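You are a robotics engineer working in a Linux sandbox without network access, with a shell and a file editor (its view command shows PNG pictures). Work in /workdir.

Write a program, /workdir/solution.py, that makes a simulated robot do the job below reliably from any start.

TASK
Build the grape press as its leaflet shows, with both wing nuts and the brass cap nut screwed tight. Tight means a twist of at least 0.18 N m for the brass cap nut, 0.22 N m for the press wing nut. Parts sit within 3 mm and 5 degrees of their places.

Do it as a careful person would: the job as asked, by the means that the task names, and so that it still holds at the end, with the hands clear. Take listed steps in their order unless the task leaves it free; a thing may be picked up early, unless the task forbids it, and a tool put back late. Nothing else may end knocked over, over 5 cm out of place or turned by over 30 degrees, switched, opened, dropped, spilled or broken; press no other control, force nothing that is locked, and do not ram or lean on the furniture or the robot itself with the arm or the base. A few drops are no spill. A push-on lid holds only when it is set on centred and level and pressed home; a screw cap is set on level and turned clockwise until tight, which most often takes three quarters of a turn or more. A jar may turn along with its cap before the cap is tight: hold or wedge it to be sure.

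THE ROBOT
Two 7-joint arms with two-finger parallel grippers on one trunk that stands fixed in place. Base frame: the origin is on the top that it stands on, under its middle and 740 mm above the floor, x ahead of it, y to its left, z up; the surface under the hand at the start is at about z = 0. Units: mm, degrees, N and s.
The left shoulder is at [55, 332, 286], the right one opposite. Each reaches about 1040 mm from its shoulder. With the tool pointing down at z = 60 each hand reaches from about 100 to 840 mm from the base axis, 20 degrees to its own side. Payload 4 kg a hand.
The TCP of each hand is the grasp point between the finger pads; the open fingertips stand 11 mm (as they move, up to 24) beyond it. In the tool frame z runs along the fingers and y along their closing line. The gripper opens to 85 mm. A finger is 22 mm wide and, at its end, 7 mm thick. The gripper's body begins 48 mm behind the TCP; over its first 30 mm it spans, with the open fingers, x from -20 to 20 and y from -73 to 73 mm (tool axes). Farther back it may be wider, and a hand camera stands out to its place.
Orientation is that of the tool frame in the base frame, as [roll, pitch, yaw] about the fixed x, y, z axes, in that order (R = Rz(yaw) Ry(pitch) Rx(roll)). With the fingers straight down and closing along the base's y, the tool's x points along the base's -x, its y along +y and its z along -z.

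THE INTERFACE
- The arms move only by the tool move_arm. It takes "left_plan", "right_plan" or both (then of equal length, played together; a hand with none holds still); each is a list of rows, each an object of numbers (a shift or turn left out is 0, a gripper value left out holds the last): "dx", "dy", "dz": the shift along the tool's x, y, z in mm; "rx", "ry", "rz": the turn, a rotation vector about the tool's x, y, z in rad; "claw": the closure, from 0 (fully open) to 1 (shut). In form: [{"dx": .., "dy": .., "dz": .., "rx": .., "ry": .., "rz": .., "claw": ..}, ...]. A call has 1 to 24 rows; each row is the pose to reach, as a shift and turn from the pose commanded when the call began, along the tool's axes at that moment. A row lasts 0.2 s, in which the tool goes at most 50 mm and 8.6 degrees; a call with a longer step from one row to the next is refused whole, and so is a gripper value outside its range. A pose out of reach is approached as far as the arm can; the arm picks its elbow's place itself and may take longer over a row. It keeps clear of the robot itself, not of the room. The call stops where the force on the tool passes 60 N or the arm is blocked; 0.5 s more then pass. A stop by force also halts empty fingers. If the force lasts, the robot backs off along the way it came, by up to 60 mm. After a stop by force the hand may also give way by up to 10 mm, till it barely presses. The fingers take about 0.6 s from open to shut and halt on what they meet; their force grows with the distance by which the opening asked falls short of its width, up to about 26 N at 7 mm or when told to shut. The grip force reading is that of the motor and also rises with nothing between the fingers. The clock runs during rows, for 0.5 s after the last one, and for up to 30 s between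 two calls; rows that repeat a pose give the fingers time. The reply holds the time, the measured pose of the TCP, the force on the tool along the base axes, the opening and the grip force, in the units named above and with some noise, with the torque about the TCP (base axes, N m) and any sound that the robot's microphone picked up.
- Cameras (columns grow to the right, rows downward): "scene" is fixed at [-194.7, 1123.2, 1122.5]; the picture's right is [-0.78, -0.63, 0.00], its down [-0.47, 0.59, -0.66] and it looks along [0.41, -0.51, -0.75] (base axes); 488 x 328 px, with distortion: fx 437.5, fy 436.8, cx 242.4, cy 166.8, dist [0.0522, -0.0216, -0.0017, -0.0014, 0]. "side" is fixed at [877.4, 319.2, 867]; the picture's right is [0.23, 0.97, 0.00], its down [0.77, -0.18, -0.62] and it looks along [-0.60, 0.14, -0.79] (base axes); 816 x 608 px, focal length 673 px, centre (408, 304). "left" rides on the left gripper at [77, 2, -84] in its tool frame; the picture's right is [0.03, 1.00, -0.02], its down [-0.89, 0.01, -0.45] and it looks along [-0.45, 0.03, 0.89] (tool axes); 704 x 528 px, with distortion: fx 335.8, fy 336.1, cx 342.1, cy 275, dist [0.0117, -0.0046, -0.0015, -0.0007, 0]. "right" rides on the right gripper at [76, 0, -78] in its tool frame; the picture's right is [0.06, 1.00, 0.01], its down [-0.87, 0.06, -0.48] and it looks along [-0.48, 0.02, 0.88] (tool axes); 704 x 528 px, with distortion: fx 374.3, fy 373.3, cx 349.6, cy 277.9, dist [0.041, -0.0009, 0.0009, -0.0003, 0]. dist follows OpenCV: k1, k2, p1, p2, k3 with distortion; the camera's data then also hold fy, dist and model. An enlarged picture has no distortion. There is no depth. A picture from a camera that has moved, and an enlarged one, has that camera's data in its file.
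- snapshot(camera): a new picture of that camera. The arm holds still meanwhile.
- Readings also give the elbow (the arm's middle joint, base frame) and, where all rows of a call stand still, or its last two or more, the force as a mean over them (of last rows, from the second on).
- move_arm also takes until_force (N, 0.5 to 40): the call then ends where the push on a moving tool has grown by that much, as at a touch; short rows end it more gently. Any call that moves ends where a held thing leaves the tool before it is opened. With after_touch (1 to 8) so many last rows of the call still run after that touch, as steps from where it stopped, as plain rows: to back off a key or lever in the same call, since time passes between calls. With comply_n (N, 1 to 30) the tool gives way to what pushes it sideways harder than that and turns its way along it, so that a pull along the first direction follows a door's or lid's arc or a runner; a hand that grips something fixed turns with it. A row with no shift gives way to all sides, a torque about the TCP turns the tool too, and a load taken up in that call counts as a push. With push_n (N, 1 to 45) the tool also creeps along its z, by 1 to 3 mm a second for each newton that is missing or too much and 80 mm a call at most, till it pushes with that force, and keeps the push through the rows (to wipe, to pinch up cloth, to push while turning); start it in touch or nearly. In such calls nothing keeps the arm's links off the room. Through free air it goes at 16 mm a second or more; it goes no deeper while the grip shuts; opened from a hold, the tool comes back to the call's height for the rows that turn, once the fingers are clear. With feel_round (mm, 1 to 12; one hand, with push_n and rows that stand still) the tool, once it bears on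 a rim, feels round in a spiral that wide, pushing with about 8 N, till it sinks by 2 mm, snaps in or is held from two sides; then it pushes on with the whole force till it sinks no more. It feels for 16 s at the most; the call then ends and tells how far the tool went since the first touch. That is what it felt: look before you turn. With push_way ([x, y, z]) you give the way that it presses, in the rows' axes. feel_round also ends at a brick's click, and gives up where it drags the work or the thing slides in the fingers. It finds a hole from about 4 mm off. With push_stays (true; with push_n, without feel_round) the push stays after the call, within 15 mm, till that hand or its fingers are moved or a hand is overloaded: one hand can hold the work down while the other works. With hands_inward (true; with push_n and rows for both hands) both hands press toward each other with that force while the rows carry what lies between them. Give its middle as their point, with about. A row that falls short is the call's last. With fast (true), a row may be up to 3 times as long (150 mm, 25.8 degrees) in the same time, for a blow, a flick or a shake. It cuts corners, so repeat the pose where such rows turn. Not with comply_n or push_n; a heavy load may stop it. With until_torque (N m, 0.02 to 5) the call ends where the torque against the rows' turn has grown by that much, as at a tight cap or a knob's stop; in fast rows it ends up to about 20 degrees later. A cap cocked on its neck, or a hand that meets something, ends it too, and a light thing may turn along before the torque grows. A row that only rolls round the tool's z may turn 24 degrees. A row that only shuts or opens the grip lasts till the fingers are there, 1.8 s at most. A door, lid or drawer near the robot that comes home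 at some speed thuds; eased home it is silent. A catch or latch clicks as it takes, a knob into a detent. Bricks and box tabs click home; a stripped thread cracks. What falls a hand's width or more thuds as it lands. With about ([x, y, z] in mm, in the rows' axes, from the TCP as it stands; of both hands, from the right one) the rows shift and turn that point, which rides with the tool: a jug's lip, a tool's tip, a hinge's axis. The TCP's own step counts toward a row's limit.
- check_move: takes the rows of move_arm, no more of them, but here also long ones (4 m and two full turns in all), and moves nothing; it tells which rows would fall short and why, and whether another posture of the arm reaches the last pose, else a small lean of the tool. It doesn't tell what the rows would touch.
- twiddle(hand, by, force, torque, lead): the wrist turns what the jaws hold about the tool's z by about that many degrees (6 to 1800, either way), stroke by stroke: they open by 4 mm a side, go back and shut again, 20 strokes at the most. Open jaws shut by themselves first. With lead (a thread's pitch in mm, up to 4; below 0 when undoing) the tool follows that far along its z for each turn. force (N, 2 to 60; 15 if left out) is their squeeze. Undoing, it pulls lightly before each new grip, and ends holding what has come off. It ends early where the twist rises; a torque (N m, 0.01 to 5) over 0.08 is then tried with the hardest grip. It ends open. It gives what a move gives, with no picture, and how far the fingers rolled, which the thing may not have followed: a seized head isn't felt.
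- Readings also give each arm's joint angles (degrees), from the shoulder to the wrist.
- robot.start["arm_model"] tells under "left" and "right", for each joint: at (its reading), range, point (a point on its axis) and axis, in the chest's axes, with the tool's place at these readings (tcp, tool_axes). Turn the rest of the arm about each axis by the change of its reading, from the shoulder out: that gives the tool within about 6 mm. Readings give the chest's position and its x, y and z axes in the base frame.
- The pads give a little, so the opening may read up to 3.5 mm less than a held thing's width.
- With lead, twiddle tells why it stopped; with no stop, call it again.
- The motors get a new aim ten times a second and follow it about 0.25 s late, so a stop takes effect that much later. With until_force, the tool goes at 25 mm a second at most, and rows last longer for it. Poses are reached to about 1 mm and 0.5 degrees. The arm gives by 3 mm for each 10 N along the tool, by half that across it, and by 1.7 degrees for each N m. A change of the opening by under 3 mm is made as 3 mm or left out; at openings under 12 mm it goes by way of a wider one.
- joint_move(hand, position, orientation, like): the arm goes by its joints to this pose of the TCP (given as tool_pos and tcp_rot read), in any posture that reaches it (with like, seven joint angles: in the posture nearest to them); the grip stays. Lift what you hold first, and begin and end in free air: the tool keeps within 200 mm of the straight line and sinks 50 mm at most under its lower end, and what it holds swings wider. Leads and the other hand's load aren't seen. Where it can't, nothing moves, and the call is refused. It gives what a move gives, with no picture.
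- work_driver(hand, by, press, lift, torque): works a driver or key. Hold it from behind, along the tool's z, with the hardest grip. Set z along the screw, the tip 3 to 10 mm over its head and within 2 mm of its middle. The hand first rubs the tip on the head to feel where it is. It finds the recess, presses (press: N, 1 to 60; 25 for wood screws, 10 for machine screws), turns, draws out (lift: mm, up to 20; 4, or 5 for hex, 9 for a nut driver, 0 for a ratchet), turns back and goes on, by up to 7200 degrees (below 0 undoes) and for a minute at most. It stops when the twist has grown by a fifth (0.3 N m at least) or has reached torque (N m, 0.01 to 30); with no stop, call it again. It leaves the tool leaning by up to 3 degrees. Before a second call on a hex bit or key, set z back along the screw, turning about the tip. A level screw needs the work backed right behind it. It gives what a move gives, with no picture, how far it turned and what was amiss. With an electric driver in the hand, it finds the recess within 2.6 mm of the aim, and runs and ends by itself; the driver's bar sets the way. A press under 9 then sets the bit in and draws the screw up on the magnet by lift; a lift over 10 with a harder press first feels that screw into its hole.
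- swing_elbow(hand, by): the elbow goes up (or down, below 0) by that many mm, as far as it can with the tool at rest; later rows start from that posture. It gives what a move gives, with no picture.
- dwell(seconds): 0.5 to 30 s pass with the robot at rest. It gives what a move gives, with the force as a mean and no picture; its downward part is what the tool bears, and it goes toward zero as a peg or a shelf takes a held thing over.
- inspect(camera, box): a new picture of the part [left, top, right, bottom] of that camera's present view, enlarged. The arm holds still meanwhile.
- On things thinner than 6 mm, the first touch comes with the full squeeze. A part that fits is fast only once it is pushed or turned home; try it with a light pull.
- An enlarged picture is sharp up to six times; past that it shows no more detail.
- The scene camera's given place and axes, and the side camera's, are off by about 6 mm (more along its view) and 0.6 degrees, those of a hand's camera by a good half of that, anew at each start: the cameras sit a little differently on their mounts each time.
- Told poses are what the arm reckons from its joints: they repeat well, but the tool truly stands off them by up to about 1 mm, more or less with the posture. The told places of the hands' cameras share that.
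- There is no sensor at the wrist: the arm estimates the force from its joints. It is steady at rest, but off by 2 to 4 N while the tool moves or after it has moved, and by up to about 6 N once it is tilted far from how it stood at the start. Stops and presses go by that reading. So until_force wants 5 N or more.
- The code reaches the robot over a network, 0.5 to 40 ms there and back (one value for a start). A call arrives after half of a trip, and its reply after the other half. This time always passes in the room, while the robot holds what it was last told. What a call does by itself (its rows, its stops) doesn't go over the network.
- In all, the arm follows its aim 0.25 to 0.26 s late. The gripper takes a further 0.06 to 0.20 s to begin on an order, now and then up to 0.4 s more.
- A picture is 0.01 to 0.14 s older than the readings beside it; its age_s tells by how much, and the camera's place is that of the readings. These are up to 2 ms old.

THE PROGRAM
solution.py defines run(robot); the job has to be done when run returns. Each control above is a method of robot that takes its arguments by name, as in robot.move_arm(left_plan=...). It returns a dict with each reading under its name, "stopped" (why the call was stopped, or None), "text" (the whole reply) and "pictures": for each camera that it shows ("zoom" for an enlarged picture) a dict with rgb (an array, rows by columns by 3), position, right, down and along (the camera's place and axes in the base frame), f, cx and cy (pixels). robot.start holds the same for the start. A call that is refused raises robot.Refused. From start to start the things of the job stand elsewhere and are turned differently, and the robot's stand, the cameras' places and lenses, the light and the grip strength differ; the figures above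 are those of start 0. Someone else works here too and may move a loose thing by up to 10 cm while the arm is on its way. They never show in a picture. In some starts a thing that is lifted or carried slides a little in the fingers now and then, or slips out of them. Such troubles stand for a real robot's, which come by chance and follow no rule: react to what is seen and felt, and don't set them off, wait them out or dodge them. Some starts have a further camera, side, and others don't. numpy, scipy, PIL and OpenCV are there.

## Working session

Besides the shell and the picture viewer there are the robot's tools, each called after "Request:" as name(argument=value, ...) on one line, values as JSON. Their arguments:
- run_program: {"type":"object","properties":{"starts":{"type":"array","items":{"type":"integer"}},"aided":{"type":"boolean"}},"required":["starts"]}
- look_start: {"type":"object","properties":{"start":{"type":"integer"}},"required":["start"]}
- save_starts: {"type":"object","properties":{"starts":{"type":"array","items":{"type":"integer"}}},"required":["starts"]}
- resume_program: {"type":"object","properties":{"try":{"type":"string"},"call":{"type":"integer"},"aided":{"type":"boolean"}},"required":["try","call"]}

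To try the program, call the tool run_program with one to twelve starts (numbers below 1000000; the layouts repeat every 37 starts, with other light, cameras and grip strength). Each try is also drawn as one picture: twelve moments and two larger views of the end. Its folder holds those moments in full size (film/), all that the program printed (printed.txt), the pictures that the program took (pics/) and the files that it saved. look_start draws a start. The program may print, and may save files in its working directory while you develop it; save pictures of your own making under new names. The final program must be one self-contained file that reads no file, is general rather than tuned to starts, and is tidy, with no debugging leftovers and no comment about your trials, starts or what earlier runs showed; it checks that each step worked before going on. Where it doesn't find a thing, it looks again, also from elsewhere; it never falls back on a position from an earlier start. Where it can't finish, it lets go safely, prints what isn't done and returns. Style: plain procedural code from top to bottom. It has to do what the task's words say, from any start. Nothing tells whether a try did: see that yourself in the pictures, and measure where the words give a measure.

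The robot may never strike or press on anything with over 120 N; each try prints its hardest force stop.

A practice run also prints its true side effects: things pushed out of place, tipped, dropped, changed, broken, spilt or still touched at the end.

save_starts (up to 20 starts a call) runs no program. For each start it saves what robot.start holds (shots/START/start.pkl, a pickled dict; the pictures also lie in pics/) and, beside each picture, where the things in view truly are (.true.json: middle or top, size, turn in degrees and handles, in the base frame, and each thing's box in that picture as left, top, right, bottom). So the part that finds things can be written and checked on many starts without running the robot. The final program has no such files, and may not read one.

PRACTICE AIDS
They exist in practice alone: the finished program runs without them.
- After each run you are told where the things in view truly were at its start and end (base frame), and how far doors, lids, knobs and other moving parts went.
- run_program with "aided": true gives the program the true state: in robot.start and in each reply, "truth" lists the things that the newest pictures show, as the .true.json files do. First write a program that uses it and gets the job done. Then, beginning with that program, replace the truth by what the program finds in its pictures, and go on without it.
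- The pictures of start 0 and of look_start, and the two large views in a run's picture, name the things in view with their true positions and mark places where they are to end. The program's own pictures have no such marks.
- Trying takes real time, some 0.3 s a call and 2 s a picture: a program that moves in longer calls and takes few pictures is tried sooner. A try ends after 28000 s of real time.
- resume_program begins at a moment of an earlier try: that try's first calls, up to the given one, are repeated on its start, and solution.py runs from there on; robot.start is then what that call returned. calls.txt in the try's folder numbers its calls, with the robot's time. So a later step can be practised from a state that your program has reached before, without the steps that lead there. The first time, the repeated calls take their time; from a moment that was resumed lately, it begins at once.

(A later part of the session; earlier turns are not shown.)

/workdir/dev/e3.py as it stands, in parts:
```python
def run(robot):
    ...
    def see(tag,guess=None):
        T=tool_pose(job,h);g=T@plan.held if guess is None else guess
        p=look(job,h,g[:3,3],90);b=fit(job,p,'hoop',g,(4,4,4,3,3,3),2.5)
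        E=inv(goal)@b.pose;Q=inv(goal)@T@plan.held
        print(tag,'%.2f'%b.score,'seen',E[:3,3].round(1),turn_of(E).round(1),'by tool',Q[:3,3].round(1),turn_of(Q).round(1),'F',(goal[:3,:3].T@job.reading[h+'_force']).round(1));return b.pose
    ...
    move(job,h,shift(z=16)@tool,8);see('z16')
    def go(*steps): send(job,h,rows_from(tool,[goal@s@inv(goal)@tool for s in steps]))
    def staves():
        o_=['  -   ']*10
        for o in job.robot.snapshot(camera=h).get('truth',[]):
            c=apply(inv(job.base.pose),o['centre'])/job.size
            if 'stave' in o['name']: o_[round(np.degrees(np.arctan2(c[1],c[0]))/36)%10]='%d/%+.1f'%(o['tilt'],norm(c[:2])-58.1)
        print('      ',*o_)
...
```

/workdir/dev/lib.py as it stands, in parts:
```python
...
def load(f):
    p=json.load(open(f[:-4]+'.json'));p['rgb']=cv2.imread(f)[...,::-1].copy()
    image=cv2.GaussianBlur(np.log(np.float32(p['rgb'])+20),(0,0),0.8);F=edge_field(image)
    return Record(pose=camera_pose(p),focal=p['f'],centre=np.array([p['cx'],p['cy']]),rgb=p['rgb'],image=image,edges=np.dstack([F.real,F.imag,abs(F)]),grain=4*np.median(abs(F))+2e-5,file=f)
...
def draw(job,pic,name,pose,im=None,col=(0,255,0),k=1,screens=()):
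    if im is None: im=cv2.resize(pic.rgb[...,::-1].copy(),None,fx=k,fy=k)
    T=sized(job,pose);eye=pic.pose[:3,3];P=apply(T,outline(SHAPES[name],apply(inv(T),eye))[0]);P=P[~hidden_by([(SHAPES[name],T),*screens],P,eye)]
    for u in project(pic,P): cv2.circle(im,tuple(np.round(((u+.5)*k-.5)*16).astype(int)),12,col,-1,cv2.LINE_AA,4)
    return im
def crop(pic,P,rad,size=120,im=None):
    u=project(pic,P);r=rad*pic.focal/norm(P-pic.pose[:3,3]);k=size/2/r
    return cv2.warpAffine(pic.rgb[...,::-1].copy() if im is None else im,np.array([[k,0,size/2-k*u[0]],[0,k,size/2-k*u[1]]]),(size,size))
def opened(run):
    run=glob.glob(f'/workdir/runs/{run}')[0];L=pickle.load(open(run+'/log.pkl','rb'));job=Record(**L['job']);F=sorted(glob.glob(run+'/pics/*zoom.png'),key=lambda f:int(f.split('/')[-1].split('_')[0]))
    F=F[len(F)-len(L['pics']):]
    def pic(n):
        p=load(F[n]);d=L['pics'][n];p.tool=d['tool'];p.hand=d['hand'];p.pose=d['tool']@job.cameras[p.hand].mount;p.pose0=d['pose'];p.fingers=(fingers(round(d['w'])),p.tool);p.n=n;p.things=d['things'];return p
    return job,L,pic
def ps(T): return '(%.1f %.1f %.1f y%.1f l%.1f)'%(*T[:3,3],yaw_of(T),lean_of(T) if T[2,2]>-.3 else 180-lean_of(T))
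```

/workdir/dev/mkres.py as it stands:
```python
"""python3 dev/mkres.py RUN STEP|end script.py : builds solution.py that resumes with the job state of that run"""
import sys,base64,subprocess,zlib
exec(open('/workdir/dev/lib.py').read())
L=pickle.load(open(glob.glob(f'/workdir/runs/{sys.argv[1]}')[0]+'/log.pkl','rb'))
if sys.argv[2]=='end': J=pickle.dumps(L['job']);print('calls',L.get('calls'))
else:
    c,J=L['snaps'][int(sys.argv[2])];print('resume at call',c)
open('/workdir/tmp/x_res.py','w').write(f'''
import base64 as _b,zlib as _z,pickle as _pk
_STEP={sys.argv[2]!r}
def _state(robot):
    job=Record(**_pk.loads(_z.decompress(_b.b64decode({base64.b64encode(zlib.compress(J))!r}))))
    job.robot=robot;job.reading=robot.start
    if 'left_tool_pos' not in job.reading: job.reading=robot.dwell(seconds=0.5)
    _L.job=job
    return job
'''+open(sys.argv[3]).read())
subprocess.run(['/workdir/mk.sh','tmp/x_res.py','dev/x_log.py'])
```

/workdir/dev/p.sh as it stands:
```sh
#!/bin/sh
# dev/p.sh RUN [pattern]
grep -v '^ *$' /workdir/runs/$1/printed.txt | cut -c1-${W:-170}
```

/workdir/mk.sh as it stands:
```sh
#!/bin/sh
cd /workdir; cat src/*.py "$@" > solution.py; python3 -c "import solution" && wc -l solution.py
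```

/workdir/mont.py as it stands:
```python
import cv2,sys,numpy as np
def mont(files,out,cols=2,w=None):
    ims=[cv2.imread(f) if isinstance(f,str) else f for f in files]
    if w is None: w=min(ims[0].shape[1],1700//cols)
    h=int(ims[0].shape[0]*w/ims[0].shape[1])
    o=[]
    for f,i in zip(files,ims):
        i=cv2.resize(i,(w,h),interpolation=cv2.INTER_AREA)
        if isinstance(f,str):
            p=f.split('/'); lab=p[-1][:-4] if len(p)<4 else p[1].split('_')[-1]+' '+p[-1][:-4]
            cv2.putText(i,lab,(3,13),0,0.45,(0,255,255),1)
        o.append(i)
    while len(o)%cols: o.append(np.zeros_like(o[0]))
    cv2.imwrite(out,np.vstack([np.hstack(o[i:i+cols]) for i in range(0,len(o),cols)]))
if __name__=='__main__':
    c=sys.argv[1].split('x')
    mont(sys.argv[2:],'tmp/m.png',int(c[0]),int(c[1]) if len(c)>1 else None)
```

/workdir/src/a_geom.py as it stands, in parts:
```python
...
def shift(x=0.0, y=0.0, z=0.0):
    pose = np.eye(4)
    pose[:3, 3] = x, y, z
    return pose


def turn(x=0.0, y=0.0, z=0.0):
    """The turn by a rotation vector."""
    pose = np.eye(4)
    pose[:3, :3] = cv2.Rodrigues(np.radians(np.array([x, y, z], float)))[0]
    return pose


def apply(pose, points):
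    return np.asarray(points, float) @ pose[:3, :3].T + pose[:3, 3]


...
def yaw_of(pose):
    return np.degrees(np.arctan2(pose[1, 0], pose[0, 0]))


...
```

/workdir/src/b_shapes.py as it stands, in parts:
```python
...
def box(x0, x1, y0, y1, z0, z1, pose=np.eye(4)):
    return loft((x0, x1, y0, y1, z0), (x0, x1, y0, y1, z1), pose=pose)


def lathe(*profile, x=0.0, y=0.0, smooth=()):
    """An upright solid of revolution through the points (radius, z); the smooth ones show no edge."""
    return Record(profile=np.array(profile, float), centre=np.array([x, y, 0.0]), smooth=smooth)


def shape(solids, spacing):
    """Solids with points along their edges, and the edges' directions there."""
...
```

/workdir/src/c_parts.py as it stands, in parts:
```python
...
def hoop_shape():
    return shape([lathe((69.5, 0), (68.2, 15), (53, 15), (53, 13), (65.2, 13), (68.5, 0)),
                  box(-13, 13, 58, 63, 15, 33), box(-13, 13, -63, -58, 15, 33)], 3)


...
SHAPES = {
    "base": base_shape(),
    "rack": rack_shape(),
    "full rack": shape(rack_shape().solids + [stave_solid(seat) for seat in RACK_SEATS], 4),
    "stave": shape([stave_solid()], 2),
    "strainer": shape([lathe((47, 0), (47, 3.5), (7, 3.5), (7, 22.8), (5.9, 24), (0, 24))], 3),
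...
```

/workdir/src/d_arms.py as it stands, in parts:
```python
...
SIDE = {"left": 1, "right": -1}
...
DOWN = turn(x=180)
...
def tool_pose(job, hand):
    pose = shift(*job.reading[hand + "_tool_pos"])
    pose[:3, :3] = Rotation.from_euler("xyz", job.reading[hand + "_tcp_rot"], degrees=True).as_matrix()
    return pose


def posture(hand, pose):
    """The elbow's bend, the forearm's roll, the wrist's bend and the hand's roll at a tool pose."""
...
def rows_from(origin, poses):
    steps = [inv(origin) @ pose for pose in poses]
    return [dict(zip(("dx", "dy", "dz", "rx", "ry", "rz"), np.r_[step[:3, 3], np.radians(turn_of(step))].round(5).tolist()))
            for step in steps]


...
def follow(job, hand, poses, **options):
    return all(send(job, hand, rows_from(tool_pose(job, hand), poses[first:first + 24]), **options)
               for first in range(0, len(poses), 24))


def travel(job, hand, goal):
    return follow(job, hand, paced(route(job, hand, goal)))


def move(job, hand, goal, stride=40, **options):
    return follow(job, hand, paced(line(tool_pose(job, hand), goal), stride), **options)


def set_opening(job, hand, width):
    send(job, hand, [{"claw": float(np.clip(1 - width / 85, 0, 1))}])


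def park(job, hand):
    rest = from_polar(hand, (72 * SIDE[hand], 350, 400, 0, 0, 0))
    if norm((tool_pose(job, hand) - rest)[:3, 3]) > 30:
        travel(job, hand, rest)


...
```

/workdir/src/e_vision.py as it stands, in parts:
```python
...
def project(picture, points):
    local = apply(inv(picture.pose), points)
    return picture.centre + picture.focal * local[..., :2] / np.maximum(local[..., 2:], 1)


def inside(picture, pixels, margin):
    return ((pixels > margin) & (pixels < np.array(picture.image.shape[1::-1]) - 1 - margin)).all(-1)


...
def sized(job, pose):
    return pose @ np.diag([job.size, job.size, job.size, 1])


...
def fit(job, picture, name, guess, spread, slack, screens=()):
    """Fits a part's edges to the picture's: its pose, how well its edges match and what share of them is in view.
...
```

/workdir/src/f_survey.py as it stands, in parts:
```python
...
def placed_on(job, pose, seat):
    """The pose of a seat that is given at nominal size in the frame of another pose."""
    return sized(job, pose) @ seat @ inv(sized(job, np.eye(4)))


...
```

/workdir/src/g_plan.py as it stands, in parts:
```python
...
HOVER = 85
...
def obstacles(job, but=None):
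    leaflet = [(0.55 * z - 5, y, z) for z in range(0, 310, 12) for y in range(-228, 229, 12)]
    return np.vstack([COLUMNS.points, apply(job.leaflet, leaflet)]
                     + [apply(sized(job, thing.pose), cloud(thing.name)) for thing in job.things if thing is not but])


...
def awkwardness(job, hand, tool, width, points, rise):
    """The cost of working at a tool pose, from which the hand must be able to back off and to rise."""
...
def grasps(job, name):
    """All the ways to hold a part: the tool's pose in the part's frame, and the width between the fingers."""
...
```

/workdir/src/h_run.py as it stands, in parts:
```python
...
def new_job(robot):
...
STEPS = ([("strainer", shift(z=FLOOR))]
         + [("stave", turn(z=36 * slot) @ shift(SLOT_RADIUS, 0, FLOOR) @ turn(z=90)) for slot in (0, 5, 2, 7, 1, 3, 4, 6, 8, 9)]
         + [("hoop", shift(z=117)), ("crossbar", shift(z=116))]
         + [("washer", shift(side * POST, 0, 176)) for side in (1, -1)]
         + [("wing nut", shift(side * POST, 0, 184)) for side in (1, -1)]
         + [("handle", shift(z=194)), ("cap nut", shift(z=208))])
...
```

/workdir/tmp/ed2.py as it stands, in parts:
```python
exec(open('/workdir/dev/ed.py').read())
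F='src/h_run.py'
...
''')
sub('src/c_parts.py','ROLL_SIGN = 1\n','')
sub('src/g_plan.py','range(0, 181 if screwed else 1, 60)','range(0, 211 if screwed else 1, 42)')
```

```bash
cd /workdir && W=330 dev/p.sh 016_start9 | sed -n '/#15/,$p' | grep -v stroke | cut -c1-330 | head -30; cat > dev/t11.py <<'E'
exec(open('dev/lib.py').read())
for run,step in (('016_start3',16),('016_start18',15)):
    job,L,pic=opened(run)
    print(run,'size',job.size,'base',ps(job.base.pose),'leaflet',ps(job.leaflet))
    name,seat=STEPS[step];goal=placed_on(job,job.base.pose,seat);print('goal',ps(goal))
    for part in [t for t in job.things if t.name==name and t.seat is None]:
        print(' part',ps(part.pose));P=obstacles(job,part)
        for hand in SIDE:
            print('  ',hand,'take',[round(awkwardness(job,hand,part.pose@g.tool,g.open,P,40),1) for g in grasps(job,name)])
    g=next(grasps(job,name))
    for hand in SIDE:
        print('  ',hand,[(round(posture(hand,goal@turn(z=a)@g.tool)[3]),round(awkwardness(job,hand,goal@turn(z=a)@g.tool,g.open,P,36),1)) for a in range(0,360,20)])
E
python3 dev/t11.py | sed 's/np.float64//g'
```

```text
#15 call 342 wing nut
[t581 w511 p87] TAKE wing nut (179.5 287.8 -1.2 y0.6 l0.0) left cost 10.3 w 22 tool (183.8 287.8 27.3 y0.6 l32.0) -> (370.8 539.3 26.8 y100.0 l32.0)
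   sight p87 True 0.64 [ 0.8  0.7 -0.3] [ 0.  -0.   0.2]
   took True w -0.4 27.0 [0.9, 1.1, 0.4]
   held p88 0.63 [ 0.3 -0.  -0.7] [-0.1 -0.4 -0.1] w -0.4
   short 0.2 [-0.24 -0.29] [-0.9, 1.7, 1.0]
   sight p89 True 0.64 [-0.3  0.2 -0.6] [ 0. -0. -0.]
[t613 w531 p90] TAKE wing nut (371.4 534.7 -2.2 y100.0 l0.0) left cost 1.9 w 22 tool (371.4 534.7 24.1 y100.0 l0.0) -> (171.4 460.3 204.5 y109.8 l0.0)
   sight p90 True 0.69 [ 0.4  0.8 -0.2] [-0.  -0.   0.1]
   took True w -0.4 26.7 [-0.8, -0.8, 0.2]
   held p91 0.71 [-0.3 -0.2 -0.5] [-0.3  0.3  0. ] w -0.4
   base p92 0.32 sh 0.14 [ 0.2 -0.1  0. ] [-0.  -0.   0.2]
   !send left 6 ['until_force'] stopped in row 5 (left hand): the force on the tool changed by as much as was asked [] (171.5 459.7 213.5 y110.1 l0.7) [0.1, -1.5, 0.3] [55.3, 28.0, 136.7, 137.1, -20.0, 65.3, -16.5]
   short 8.2 [-0.37 -0.12] [0.1, -1.5, 0.3]
   !send left 24 ['about', 'until_torque'] stopped in row 21 (left hand): the torque grew by the amount asked [] (170.9 459.8 205.4 y-79.1 l0.3) [-1.5, -1.2, 0.6] [76.6, 18.2, 146.2, 138.2, -11.6, 57.6, 156.2]
   tight True
   sight p106 True 0.68 [-0.7 -1.5 -0.1] [-0.  -0.  -0.1]
#16 call 450 wing nut
[t789 w812 p107] TAKE wing nut (-22.7 249.4 -1.2 y-13.6 l0.0) right cost 11.3 w 22 tool (-26.9 250.4 27.3 y-13.6 l32.0) -> (370.0 505.8 26.9 y70.0 l32.0)
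   !send right 13 []  ['right hand out of reach, approached as far as the arm can: row 4 (row 4: the arm would meet the other arm; short by 32.0 mm and 3.0 degrees)'] (192.6 256.8 357.6 y-38.6 l0.0) [-0.4, -0.8, 1.6] [87.1, 46.6, 39.5, 30.2, -29.0, 108.1, -106.0]
   took False w 63.6 0.0 [-0.4, -0.8, 1.6]
[t804 w822 p107] TAKE wing nut (-22.7 249.4 -1.2 y-13.6 l0.0) left cost 18.8 w 22 tool (-31.5 251.5 25.9 y166.4 l45.0) -> (368.4 568.3 25.5 y110.0 l45.0)
   !send left 24 []  ["left hand out of reach, approached as far as the arm can: row 8 (row 8: the arm would meet the robot's body; short by 8.0 mm and 2.0 degrees)"] (-1.9 62.1 369.7 y-131.0 l0.5) [0.0, -0.7, -0.1] [121.6, -5.6, 17.1, 100.1, 1.3, 85.7, 26.4]
   took False w 63.6 0.1 [0.1, -0.6, -0.1]
[t821 w832 p107] TAKE wing nut (-22.7 249.4 -1.2 y-13.6 l0.0) right cost 19.3 w 22 tool (-26.9 250.4 27.3 y-13.6 l32.0) -> (370.0 505.8 26.9 y70.0 l32.0)
   !send right 13 []  ['right hand out of reach, approached as far as the arm can: row 4 (row 4: the arm would meet the other arm; short by 24.0 mm and 3.0 degrees)'] (184.9 257.5 354.2 y-37.9 l1.1) [-0.6, -0.2, 0.7] [71.6, 47.3, -28.3, 29.0, 22.3, 106.7, -123.1]
   took False w 63.6 0.0 [-0.5, -1.1, 1.2]
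[t842 w844 p107] TAKE wing nut (-22.7 249.4 -1.2 y-13.6 l0.0) left cost 26.8 w 22 tool (-31.5 251.5 25.9 y166.4 l45.0) -> (368.4 568.3 25.5 y110.0 l45.0)
   !send left 24 []  ["left hand out of reach, approached as far as the arm can: row 8 (row 8: the arm would meet the robot's body; short by 8.0 mm and 2.0 degrees)"] (-1.5 63.2 369.9 y-131.2 l0.1) [-0.2, 1.4, -1.0] [110.2, -5.6, 6.6, 100.1, 0.7, 85.5, 27.5]
   took False w 63.6 0.0 [-0.9, 0.9, -0.5]
016_start3 size 0.9318164940821287 base (305.0 -35.6 -1.3 y84.4 l0.0) leaflet (592.4 -85.4 -1.3 y14.0 l0.0)
goal (295.8 -130.1 170.2 y84.4 l0.0)
 part (112.6 56.5 -1.3 y-82.1 l0.0)
   left take [1000, 1000, 1000, 1000, 1000, 1000, 1000, 1000, 1000, 1000, 1000, 1000, 1000, 1000, 1000, 1000, 1000, 1000]
   right take [1000, 1000, 1000, 1000, 1000, 1000, 1000, 1000, 1000, 1000, 1000, 1000, 1000, 1000, 1000, 1000, 1000, 1000]
   left [(-147, (0.8)), (-167, 1000), (173, 1000), (153, (1.5)), (133, (0.6)), (113, (0.6)), (93, (0.6)), (73, (0.6)), (53, (0.6)), (33, (0.6)), (13, (0.6)), (-7, (0.6)), (-27, (0.6)), (-47, (0.6)), (-67, (0.6)), (-87, (0.6)), (-107, (0.6)), (-127, (0.6))]
   right [(-44, (0.6)), (-64, (0.6)), (-84, (0.6)), (-104, (0.6)), (-124, (0.6)), (-144, (0.6)), (-164, 1000), (176, 1000), (156, (2.2)), (136, (0.6)), (116, (0.6)), (96, (0.6)), (76, (0.6)), (56, (0.6)), (36, (0.6)), (16, (0.6)), (-4, (0.6)), (-24, (0.6))]
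016_start18 size 0.9797000935697443 base (228.6 -71.1 -2.6 y-7.5 l0.0) leaflet (558.4 -45.3 -2.0 y6.0 l0.0)
goal (327.8 -84.2 177.6 y-7.5 l0.0)
 part (125.4 -396.6 -2.0 y38.8 l0.0)
   left take [1000, 1000, 1000, 1000, 1000, 1000, 1000, 1000, 1000, 1000, 1000, 1000, 1000, 1000, 1000, 1000, 1000, 1000]
   right take [1000, 1000, 1000, 1000, 1000, 1000, 1000, 1000, 1000, 1000, 1000, 1000, 1000, 1000, 1000, 1000, 1000, 1000]
 part (71.8 -229.4 -2.0 y23.6 l0.0)
   left take [1000, 1000, 1000, 1000, 1000, 1000, 1000, 1000, 1000, 1000, 1000, 1000, 1000, 1000, (5.9), 1000, 1000, 1000]
   right take [1000, 1000, 1000, 1000, 1000, 1000, 1000, 1000, 1000, 1000, 1000, 1000, 1000, 1000, 1000, 1000, 1000, 1000]
   left [(-50, (0.5)), (-70, (0.5)), (-90, (0.5)), (-110, (0.5)), (-130, (0.5)), (-150, (0.9)), (-170, 1000), (170, 1000), (150, (1.0)), (130, (0.5)), (110, (0.5)), (90, (0.5)), (70, (0.5)), (50, (0.5)), (30, (0.5)), (10, (0.5)), (-10, (0.5)), (-30, (0.5))]
   right [(50, (0.5)), (30, (0.5)), (10, (0.5)), (-10, (0.5)), (-30, (0.5)), (-50, (0.5)), (-70, (0.5)), (-90, (0.5)), (-110, (0.5)), (-130, (0.5)), (-150, (1.0)), (-170, 1000), (170, 1000), (150, (1.0)), (130, (0.5)), (110, (0.5)), (90, (0.5)), (70, (0.5))]
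```

```bash
cd /workdir && cat > dev/t12.py <<'E'
exec(open('dev/lib.py').read())
ims=[]
for run,P in (('016_start3',(112.6,56.5,0)),('016_start18',(125,-396,0)),('016_start18',(72,-229,0)),('016_start9',(-22,249,0))):
    job,L,pic=opened(run);P=np.array(P,float);best=[]
    for n in range(32):
        p=pic(n);u=project(p,P)/p.image.shape[1::-1]
        best.append((abs(u-.5).max(),n))
    for _,n in sorted(best)[:2]: ims.append(crop(pic(n),P,170,330))
cv2.imwrite('tmp/m.png',np.vstack([np.hstack(ims[0::2]),np.hstack(ims[1::2])]))
E
python3 dev/t12.py; python3 - <<'E'
import pickle
s=pickle.load(open('/workdir/shots/0/start.pkl','rb'))
print(s.keys());print(s['arm_model']['left'])
E
```

```text
dict_keys(['stopped', 'text', 'time_s', 'left_tool_pos', 'left_tcp_rot', 'left_force', 'left_torque', 'left_grip_width', 'left_gripper_force', 'left_joint angles', 'left_elbow', 'right_tool_pos', 'right_tcp_rot', 'right_force', 'right_torque', 'right_grip_width', 'right_gripper_force', 'right_joint angles', 'right_elbow', 'chest position', 'chest axes', 'pictures', 'arm_model'])
{'at': [-63.79, 5.7, 9.03, 96.77, -0.92, 77.61, -107.06], 'range': [[-175.0, 175.0], [-126.0, 126.0], [-175.0, 175.0], [2.0, 145.0], [-175.0, 175.0], [-117.0, 117.0], [-175.0, 175.0]], 'point': [[60.0, 330.0, -128.3], [55.2, 332.4, 0.0], [58.7, 353.9, 209.4], [74.0, 370.8, 418.6], [139.7, 563.6, 373.8], [170.1, 662.4, 351.0], [170.3, 662.3, 183.6]], 'axis': [[0.0, 0.0, -1.0], [-0.8972, 0.4416, 0.0], [0.0439, 0.0891, 0.9951], [-0.9551, 0.296, 0.0156], [0.2859, 0.9339, -0.2147], [-0.9562, 0.2927, -0.0001], [0.0001, -0.0002, -1.0]], 'slides': [False, False, False, False, False, False, False], 'tcp': [170.3, 662.3, 41.5], 'tool_axes': [[-1.0, -0.0007, -0.0001], [-0.0007, 1.0, -0.0002], [0.0001, -0.0002, -1.0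]]}
```

View /workdir/tmp/m.png

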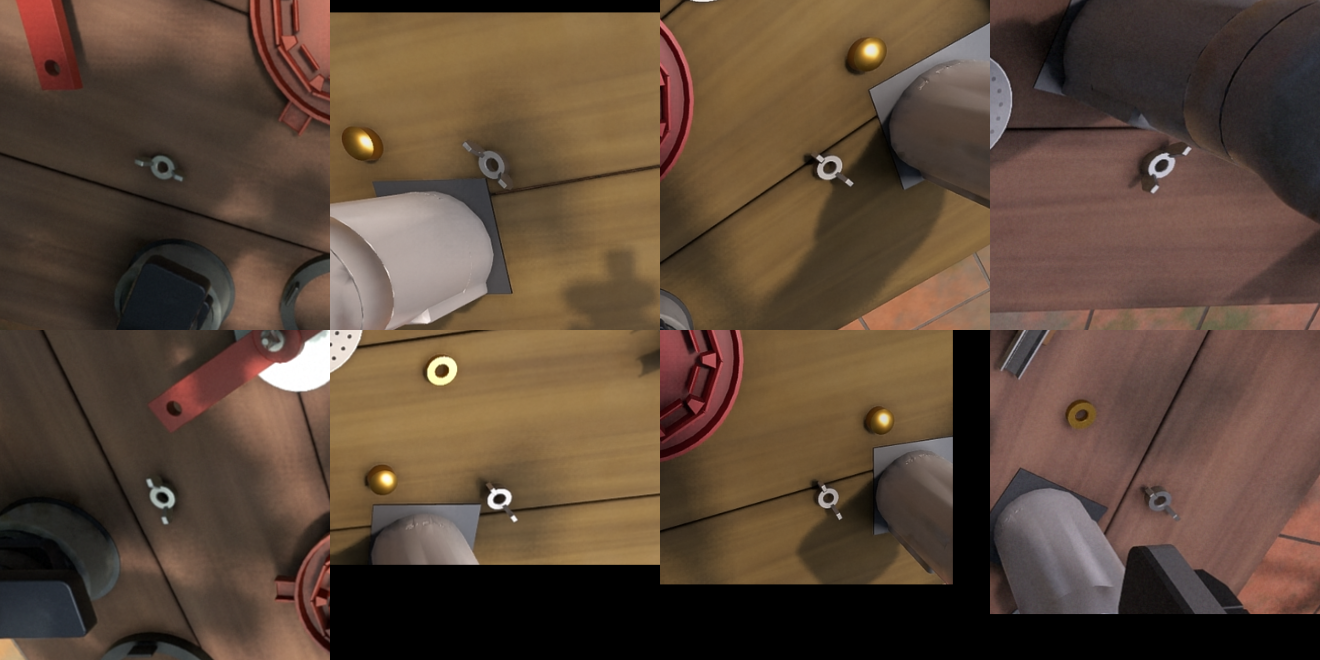

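```bash
cd /workdir && cat > dev/t12.py <<'E'
exec(open('dev/lib.py').read())
ims=[]
for f in sorted(glob.glob('shots/*/pics/*side.png')+glob.glob('shots/*/pics/*scene.png')):
    p=load(f);u=project(p,[(0,0,0),(0,0,560)])
    if inside(p,u,10).all() and norm(u[0]-u[1])>150:
        im=p.rgb[...,::-1].copy()
        for z in range(0,800,100): cv2.circle(im,tuple(project(p,(0,0,z)).astype(int)),2,(0,255,0),-1)
        ims.append((norm(u[0]-u[1]),f,p.pose[:3,3],crop(p,np.array([0,0,330.]),400,400,im)))
ims.sort(key=lambda e:-e[0]);print([e[:3] for e in ims[:6]],len(ims))
ims=[e[3] for e in ims[:6]]
cv2.imwrite('tmp/m.png',np.vstack([np.hstack(ims[:3]),np.hstack(ims[3:6])]) if len(ims)>5 else np.hstack(ims))
E
python3 dev/t12.py
```

```text
[(np.float64(386.917280453279), 'shots/25/pics/000_side.png', array([-532.8, -664.2,  868.4])), (np.float64(370.7060357978151), 'shots/16/pics/000_side.png', array([  81.5, -922. ,  918.6])), (np.float64(327.5356841837696), 'shots/34/pics/000_side.png', array([-172. , -899.8, 1021.5])), (np.float64(325.0501350119681), 'shots/31/pics/000_side.png', array([ -70.8, -476.9,  872.4])), (np.float64(291.53217126147484), 'shots/35/pics/000_side.png', array([-649.1, -916.2, 1053.8])), (np.float64(281.95049254446303), 'shots/36/pics/000_side.png', array([-191.4, -211.4,  909.2]))] 20
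```

View /workdir/tmp/m.png

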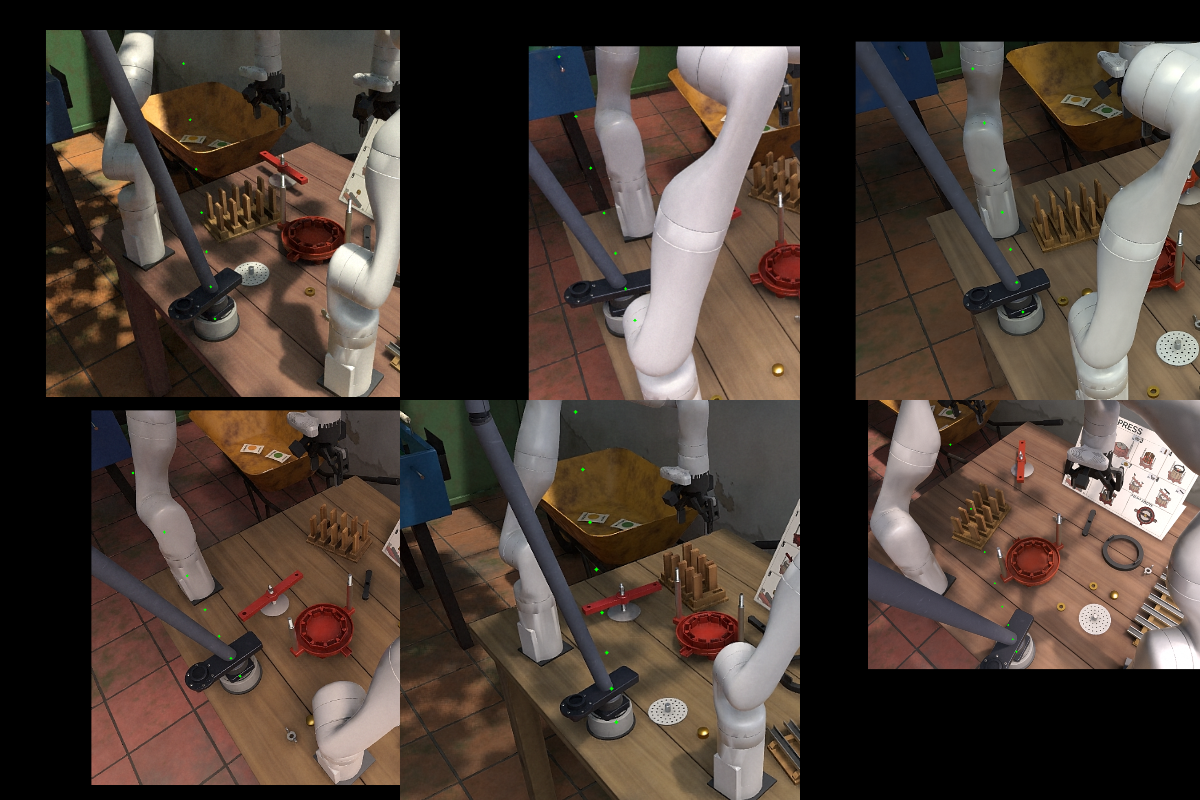

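```bash
cd /workdir && cat > dev/e5.py <<'E'
import re,time
def run(robot):
    job=new_job(robot)
    for h in SIDE: park(job,h);print(job.reading[h+'_joint angles'],job.reading[h+'_elbow'])
    h='left'
    set_opening(job,h,36)
    travel(job,h,shift(400,150,300)@turn(z=0)@DOWN)
    first=[1,1]
    def probe(a,b,R):
        A,B=shift(*a)@R,shift(*b)@R
        r=robot.check_move(**{h+'_plan':rows_from(tool_pose(job,h),[A,B])})
        if first: first.pop();print({k:v for k,v in r.items()})
        m=re.findall(r'row (\d+)\D*?: ([^;]*); short by ([\d.]+) mm',r['text'])
        if not m: return 'free'
        if m[0][0]=='1': return 'row1:'+m[0][1][-12:]
        a,b=np.array(a,float),np.array(b,float);p=b+(a-b)/norm(a-b)*float(m[0][2])
        return '%d,%d:%s'%(p[0],p[1],m[0][1][-9:])
    t=time.time()
    for yaw in (0,90,-90,-170):
        for y in (0,100): print('mast yaw',yaw,'y',y,[probe((330,y,z),(-200,y,z),turn(z=yaw)@DOWN) for z in (25,80,140,200,280,360)])
    for yaw in (90,0): print('mast side yaw',yaw,[probe((x,200,z),(x,-100,z),turn(z=yaw)@DOWN) for z in (25,200,360) for x in (130,)])
    for yaw in (0,90,160):
        for lean in (0,20,32,45): print('own yaw',yaw,'lean',lean,[probe((400,330,z),(60,330,z),turn(y=lean)@turn(z=yaw)@DOWN) for z in (25,80,140,200,280,360)])
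    for yaw in (0,-90,70):
        for lean in (0,32): print('other yaw',yaw,'lean',lean,[probe((x,-50,z),(x,-400,z),turn(x=-lean)@turn(z=yaw)@DOWN) for z in (25,200,360) for x in (160,220)])
    print(time.time()-t)
E
./mk.sh dev/e5.py
```

```text
1206 solution.py
```

Request:
run_program(starts=[1])

```text
start 1: the program ran to its end; ended at 24 s after 168 calls; force stops 0; side effects: none; picture: runs/022_start1/film.png
truly, at the start (base frame, mm): grape press base middle [365.0, 41.0, 88.0], turned -122.0 degrees; strainer disc middle [104.0, 116.0, 7.0], turned -154.0 degrees; oak stave middle [660.0, 360.0, 53.0], turned -62.0 degrees; oak stave middle [625.0, 342.0, 53.0], turned -62.0 degrees; oak stave middle [590.0, 324.0, 53.0], turned 117.0 degrees; oak stave middle [555.0, 305.0, 53.0], turned -62.0 degrees; oak stave middle [520.0, 287.0, 53.0], turned -62.0 degrees; oak stave middle [632.0, 416.0, 53.0], turned -62.0 degrees; oak stave middle [596.0, 397.0, 53.0], turned 118.0 degrees; oak stave middle [561.0, 379.0, 53.0], turned -62.0 degrees; oak stave middle [526.0, 361.0, 53.0], turned -64.0 degrees; oak stave middle [491.0, 342.0, 53.0], turned -62.0 degrees; basket hoop middle [499.0, -228.0, 12.0], turned 96.0 degrees; press crossbar middle [301.0, 303.0, 44.0], turned -10.0 degrees; spindle handle middle [547.0, 94.0, 3.0], turned 103.0 degrees; thick washer middle [356.0, -105.0, 0.0], turned 32.0 degrees
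truly, at the end (base frame, mm): grape press base middle [365.0, 41.0, 88.0], turned -122.0 degrees; strainer disc middle [104.0, 116.0, 7.0], turned -154.0 degrees; oak stave middle [660.0, 360.0, 53.0], turned -62.0 degrees; oak stave middle [625.0, 342.0, 53.0], turned -62.0 degrees; oak stave middle [590.0, 324.0, 53.0], turned 117.0 degrees; oak stave middle [555.0, 305.0, 53.0], turned -62.0 degrees; oak stave middle [520.0, 287.0, 53.0], turned -62.0 degrees; oak stave middle [632.0, 416.0, 53.0], turned -62.0 degrees; oak stave middle [596.0, 397.0, 53.0], turned 118.0 degrees; oak stave middle [561.0, 379.0, 53.0], turned -62.0 degrees; oak stave middle [526.0, 361.0, 53.0], turned -64.0 degrees; oak stave middle [491.0, 342.0, 53.0], turned -62.0 degrees; basket hoop middle [499.0, -228.0, 12.0], turned 96.0 degrees; press crossbar middle [301.0, 303.0, 44.0], turned -10.0 degrees; spindle handle middle [547.0, 94.0, 3.0], turned 103.0 degrees; thick washer middle [356.0, -105.0, 0.0], turned 32.0 degrees
shoulder)', '230,330:shoulder)', "175,330:ot's body", "136,330:ot's body", "113,330:ot's body"]
own yaw 0 lean 20 ['191,330:shoulder)', '176,330:shoulder)', '142,330:shoulder)', "145,330:ot's body", "137,330:ot's body", "115,330:ot's body"]
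own yaw 0 lean 32 ['132,330:shoulder)', "137,330:ot's body", "137,330:ot's body", "137,330:ot's body", "140,330:ot's body", "112,330:ot's body"]
own yaw 0 lean 45 ["124,330:ot's body", "140,330:ot's body", "140,330:ot's body", "140,330:ot's body", "143,330:ot's body", 'row1:he shoulder)']
own yaw 90 lean 0 ['297,330:shoulder)', '276,330:shoulder)', '235,330:shoulder)', "185,330:ot's body", "169,330:ot's body", "124,330:ot's body"]
own yaw 90 lean 20 ['194,330:shoulder)', '179,330:shoulder)', "157,330:ot's body", "156,330:ot's body", "151,330:ot's body", "113,330:ot's body"]
own yaw 90 lean 32 ["151,330:ot's body", "153,330:ot's body", "153,330:ot's body", "153,330:ot's body", "151,330:ot's body", "110,330:ot's body"]
own yaw 90 lean 45 ["151,330:ot's body", "153,330:ot's body", "153,330:ot's body", "153,330:ot's body", "150,330:ot's body", 'row1:he shoulder)']
own yaw 160 lean 0 ['298,330:shoulder)', '276,330:shoulder)', '238,330:shoulder)', "195,330:ot's body", "142,330:ot's body", "118,330:ot's body"]
own yaw 160 lean 20 ['193,330:shoulder)', '180,330:shoulder)', "160,330:ot's body", "156,330:ot's body", "139,330:ot's body", "110,330:ot's body"]
own yaw 160 lean 32 ['145,330:shoulder)', "145,330:ot's body", "143,330:ot's body", "143,330:ot's body", "140,330:ot's body", "109,330:ot's body"]
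own yaw 160 lean 45 ["131,330:ot's body", "145,330:ot's body", "145,330:ot's body", "145,330:ot's body", "142,330:ot's body", 'row1:he shoulder)']
other yaw 0 lean 0 ['160,-273:other arm', '220,-387:shoulder)', '160,-263:other arm', '220,-354:shoulder)', '160,-277:other arm', '220,-274:shoulder)']
other yaw 0 lean 32 ["160,-329:ot's body", 'free', '160,-312:other arm', 'free', '160,-377:other arm', 'free']
other yaw -90 lean 0 ["160,-248:ot's body", '220,-387:shoulder)', '160,-262:other arm', '220,-354:shoulder)', '160,-278:other arm', '220,-275:shoulder)']
other yaw -90 lean 32 ["160,-307:ot's body", 'free', '160,-299:other arm', 'free', '160,-371:other arm', 'free']
other yaw 70 lean 0 ['160,-275:other arm', '220,-387:shoulder)', '160,-284:other arm', '220,-353:shoulder)', '160,-274:other arm', '220,-275:shoulder)']
other yaw 70 lean 32 ["160,-321:ot's body", 'free', '160,-317:other arm', 'free', 'free', 'free']
43.01696491241455
```

```bash
cd /workdir && head -16 runs/022_start1/printed.txt | cut -c1-900; tail -1 runs/022_start1/calls.txt | cut -c1-200; sed -n 1,12p runs/022_start1/calls.txt | cut -c1-120
```

```text
[-60.9, 4.6, 12.4, 84.5, -0.9, 91.0, 1.2] [72.2, 363.1, 704.9]
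[-49.4, 4.5, 25.6, 85.1, -2.1, 90.8, 2.9] [79.1, -361.0, 705.0]
{'stopped': None, 'text': "left hand would fall short: row 2 (row 2: the arm would meet the robot's body; short by 271.0 mm and 0.0 degrees; another posture of the arm reaches the last pose)", 'left hand would fall short': "row 2 (row 2: the arm would meet the robot's body; short by 271.0 mm and 0.0 degrees; another posture of the arm reaches the last pose)", 'pictures': {}}
{'stopped': None, 'text': "left hand would fall short: row 2 (row 2: the arm would meet the robot's body; short by 257.0 mm and 0.0 degrees; another posture of the arm reaches the last pose)", 'left hand would fall short': "row 2 (row 2: the arm would meet the robot's body; short by 257.0 mm and 0.0 degrees; another posture of the arm reaches the last pose)", 'pictures': {}}
mast yaw 0 y 0 ["71,0:ot's body", "57,0:ot's body", "42,0:ot's body", "27,0:ot's body", "6,0:ot's body", "-13,0:ot's body"]
mast yaw 0 y 100 ["27,100:ot's body", 'free', 'free', 'free', 'free', 'free']
mast yaw 90 y 0 ["101,0:ot's body", "73,0:ot's body", "57,0:ot's body", "42,0:ot's body", "23,0:ot's body", "3,0:ot's body"]
mast yaw 90 y 100 ['102,100:shoulder)', '-175,100:shoulder)', '-142,100:shoulder)', 'free', 'free', 'free']
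mast yaw -90 y 0 ["101,0:ot's body", "73,0:ot's body", "57,0:ot's body", "42,0:ot's body", "23,0:ot's body", "3,0:ot's body"]
mast yaw -90 y 100 ["26,100:ot's body", "11,100:ot's body", "-4,100:ot's body", "-19,100:ot's body", "-39,100:ot's body", "-58,100:ot's body"]
mast yaw -170 y 0 ["109,0:ot's body", "95,0:ot's body", "80,0:ot's body", "65,0:ot's body", "45,0:ot's body", "24,0:ot's body"]
mast yaw -170 y 100 ["21,100:ot's body", 'free', 'free', 'free', 'free', 'free']
mast side yaw 90 ['row1:he shoulder)', 'free', 'free']
mast side yaw 0 ['row1:he shoulder)', 'free', 'free']
own yaw 0 lean 0 ['297,330:shoulder)', '274,330:shoulder)', '230,330:shoulder)', "175,330:ot's body", "136,330:ot's body", "113,330:ot's body"]
own yaw 0 lean 20 ['191,330:shoulder)', '176,330:shoulder)', '142,330:shoulder)', "145,330:ot's body", "137,330:ot's body", "115,330:ot's body"]
168 23.7 s check_move
1 5.4 s move_arm
2 9.1 s move_arm
3 14.5 s move_arm
4 18.2 s move_arm
5 19.3 s move_arm
6 23.4 s move_arm
7 23.4 s check_move
8 23.4 s check_move
9 23.4 s check_move
10 23.4 s check_move
11 23.4 s check_move
12 23.4 s check_move
```

```bash
cd /workdir
cat > dev/t12.py <<'E'
exec(open('dev/lib.py').read())
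ims=[]
for run,n in (('016_start5',79),('016_start3',76),('016_start3',73)):
    job,L,pic=opened(run);p=pic(n)
    T=max([f for f in L['fits'] if f[0]==n and f[1]=='hoop'],key=lambda f:f[4])[3]
    p.rgb=np.uint8(np.clip((p.rgb/255)**.5*300,0,255))
    im=draw(job,p,'hoop',T)
    for s in (-1,1): ims.append(crop(p,apply(sized(job,T),(0,60*s,22)),32,400,im))
cv2.imwrite('tmp/m.png',np.vstack([np.hstack(ims[0::2]),np.hstack(ims[1::2])]))
E
python3 dev/t12.py
```

```text
(no output)
```

View /workdir/tmp/m.png

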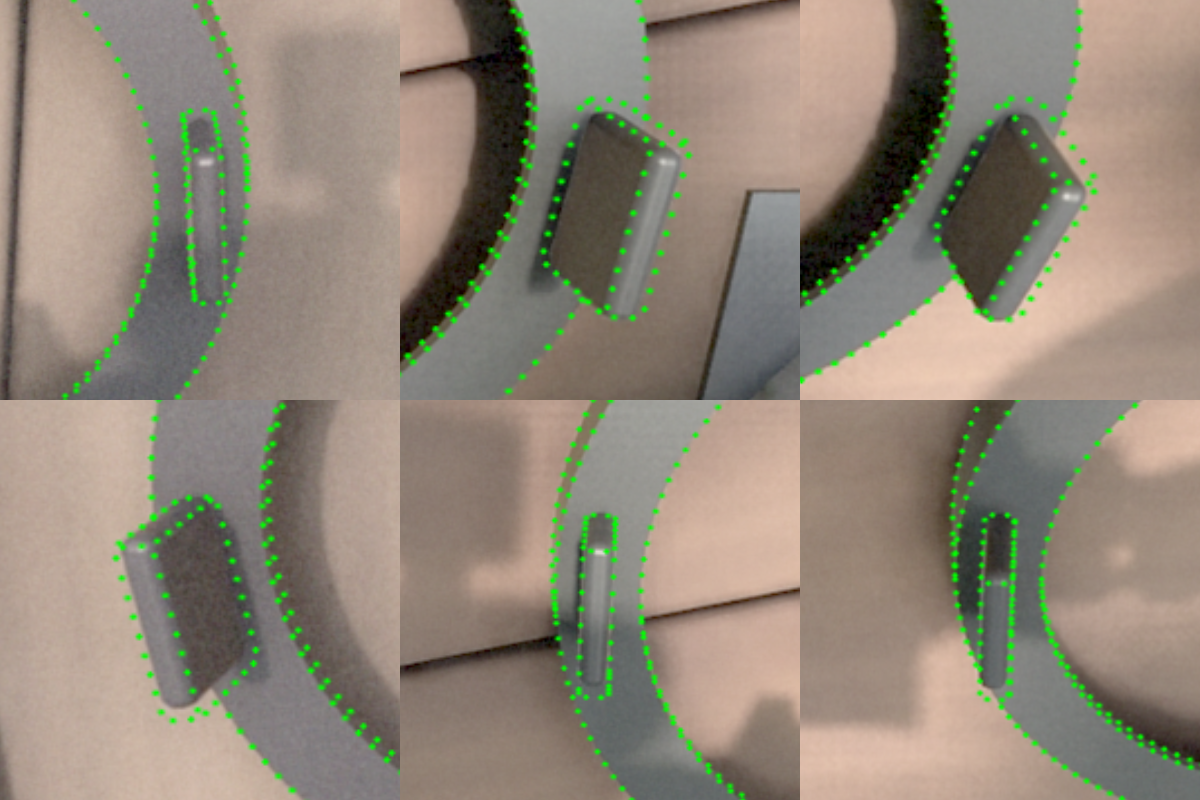

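```bash
cd /workdir && cat > dev/t12.py <<'E'
exec(open('dev/lib.py').read())
D=[]
for run in ('016_start5','016_start3','016_start9','016_start18'):
    job,L,pic=opened(run)
    ns=sorted({f[0] for f in L['fits'] if f[1]=='hoop' and f[0]>60 and f[4]>.5})
    for n in ns: D.append((job,pic(n),max([f for f in L['fits'] if f[0]==n and f[1]=='hoop'],key=lambda f:f[4])[3]))
print(len(D))
def ev(v):
    w,y0,y1,t,R0,R1,r=v
    SHAPES['hoop']=shape([lathe((R0, 0), (R1, 15), (r, 15), (r, 13), (65.2, 13), (68.5, 0)),box(-w,w,y0,y1,15,t),box(-w,w,-y1,-y0,15,t)],3)
    return np.mean([max(fit(j,p,'hoop',T@turn(z=a),(3,3,3,1,1,5),1.5).score for a in (-1,1)) for j,p,T in D])
v=np.array([11.6,58.3,62.7,32.6,69.5,68.2,53]);b=ev(v);print(ev([13,58,63,33,69.5,68.2,53]),b)
for st in (.4,.2):
  for i in range(7):
    for s in (-1,1):
        while True:
            u=v.copy();u[i]+=s*st;e=ev(u)
            if e>b: v,b=u,e
            else: break
  print(v,b)
ev(v)
for j,p,T in D: print(p.n,[round(yaw_of(inv(T)@fit(j,p,'hoop',T@turn(z=a),(3,3,3,1,1,5),1.5).pose),1).item() for a in (-2,0,2)])
E
python3 dev/t12.py
```

```text
12
0.647342446375832 0.6755768325267835
[12.  58.3 62.7 32.2 69.5 68.2 53. ] 0.682123420663704
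[12.  58.3 62.7 32.4 69.7 68.2 53. ] 0.6831662085300421
79 [-1.0, -1.0, -1.0]
80 [1.2, 1.2, 1.2]
73 [-1.1, -1.1, -1.1]
75 [-0.2, -0.2, -0.1]
76 [-0.8, -0.8, -0.8]
77 [-0.6, -0.5, -0.5]
71 [-0.7, -0.7, -0.7]
72 [-1.2, -1.2, -1.2]
78 [0.8, 0.8, 0.8]
80 [-0.6, -0.6, -0.5]
81 [0.9, 0.9, 0.9]
82 [-0.6, -0.6, -0.5]
```

```bash
cd /workdir && cat dev/ed.py && python3 - <<'E'
exec(open('dev/ed.py').read())
s=open('src/c_parts.py').read()
s=s.replace("box(-13, 13, 58, 63, 15, 33), box(-13, 13, -63, -58, 15, 33)","box(-12, 12, 58.3, 62.7, 15, 32.4), box(-12, 12, -62.7, -58.3, 15, 32.4)")
open('src/c_parts.py','w').write(s)
E
cat dev/e3head.py > dev/e3.py; cat >> dev/e3.py <<'E'
    staves()
    for z in (12,8,4,0):
        go(*[shift(z=z-(4 if z else 1.5)*(i+1)/24)@turn(z=3*np.sin(np.pi*(i+1)/3)) for i in range(24)]);see('z%d'%(z-4))
    staves()
    here=tool_pose(job,h);d=here[2,3]-tool[2,3]+1.5;print('deflection',d)
    follow(job,h,[shift(z=d)@here]);see('unloaded');staves()
    set_opening(job,h,plan.grasp.open);g=see('opened');staves()
    move(job,h,tool_pose(job,h)@shift(z=-HOVER),25);see('up',g);staves()
    for o in job.robot.snapshot(camera=h).get('truth',[]):
        if 'hoop' in o['name']: print(apply(inv(goal),o['centre']),o['tilt'],o)
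E
sed -i 's/def go(\*steps): send(job,h,rows_from(tool,\[goal@s@inv(goal)@tool for s in steps\]))/cmd=[shift(z=16)@tool]\n    def go(*steps):\n        P=[goal@s@inv(goal)@tool for s in steps];send(job,h,rows_from(cmd[0],P));cmd[0]=P[-1]/' dev/e3.py; python3 dev/mkres.py 016_start5 11 dev/e3.py
```

```text
def sub(f,a,b,n=1):
    f='/workdir/'+f;s=open(f).read();assert s.count(a)>=1,('missing',a);assert n==0 or s.count(a)==n,('count',s.count(a),a);open(f,'w').write(s.replace(a,b))
def fn(f,name,new):
    """replace top-level function"""
    import re
    f='/workdir/'+f;s=open(f).read();a=s.index('\ndef '+name+'(')+1;m=re.search(r'\n\n\n(?=\S)',s[a:]);b=a+m.start() if m else len(s.rstrip('\n'))
    s=s[:a]+new.strip('\n')+s[b:] if new.strip() else s[:a].rstrip('\n')+s[b:]
    open(f,'w').write(s)
1283 solution.py
resume at call 265
```

Request:
resume_program(try="016_start5", call=265, aided=true)

```text
start 5: the program ran to its end; ended at 507 s after 36 calls; force stops 0; side effects: none; picture: runs/023_start5/film.png
truly, at the start (base frame, mm): grape press base middle [447.0, -102.0, 94.0], turned -125.0 degrees; strainer disc middle [656.0, -200.0, 9.0], turned -160.0 degrees; oak stave middle [332.0, 158.0, 57.0], turned -78.0 degrees; oak stave middle [291.0, 150.0, 57.0], turned 105.0 degrees; oak stave middle [250.0, 142.0, 57.0], turned -77.0 degrees; oak stave middle [210.0, 133.0, 57.0], turned -78.0 degrees; oak stave middle [169.0, 125.0, 57.0], turned -78.0 degrees; oak stave middle [318.0, 222.0, 57.0], turned -78.0 degrees; oak stave middle [278.0, 214.0, 57.0], turned -78.0 degrees; oak stave middle [237.0, 205.0, 57.0], turned -78.0 degrees; oak stave middle [196.0, 197.0, 57.0], turned -78.0 degrees; oak stave middle [156.0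, 189.0, 57.0], turned -78.0 degrees; basket hoop middle [663.0, 102.0, 14.0], turned 3.0 degrees; press crossbar middle [196.0, -136.0, 47.0], turned -72.0 degrees; spindle handle middle [446.0, 142.0, 4.0], turned -150.0 degrees; thick washer middle [635.0, -16.0, 1.0], turned -108.0 degrees
truly, at the end (base frame, mm): grape press base middle [447.0, -102.0, 94.0], turned -125.0 degrees; strainer disc middle [458.0, -107.0, 39.0], turned -165.0 degrees; oak stave middle [422.0, -155.0, 76.0], turned -36.0 degrees; oak stave middle [510.0, -125.0, 76.0], turned -107.0 degrees; oak stave middle [490.0, -154.0, 76.0], turned -143.0 degrees; oak stave middle [456.0, -166.0, 76.0], turned -178.0 degrees; oak stave middle [510.0, -89.0, 76.0], turned -71.0 degrees; oak stave middle [420.0, -62.0, 76.0], turned -143.0 degrees; oak stave middle [401.0, -91.0, 76.0], turned -106.0 degrees; oak stave middle [454.0, -51.0, 76.0], turned -179.0 degrees; oak stave middle [401.0, -126.0, 76.0], turned 109.0 degrees; oak stave middle [488.0, -62.0, 76.0], turned -34.0 degrees; basket hoop middle [455.0, -109.0, 130.0], turned 55.0 degrees; press crossbar middle [196.0, -136.0, 47.0], turned -72.0 degrees; spindle handle middle [446.0, 142.0, 4.0], turned -150.0 degrees; thick washer middle [635.0, -16.0, 1.0], turned -108.0 degrees
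```

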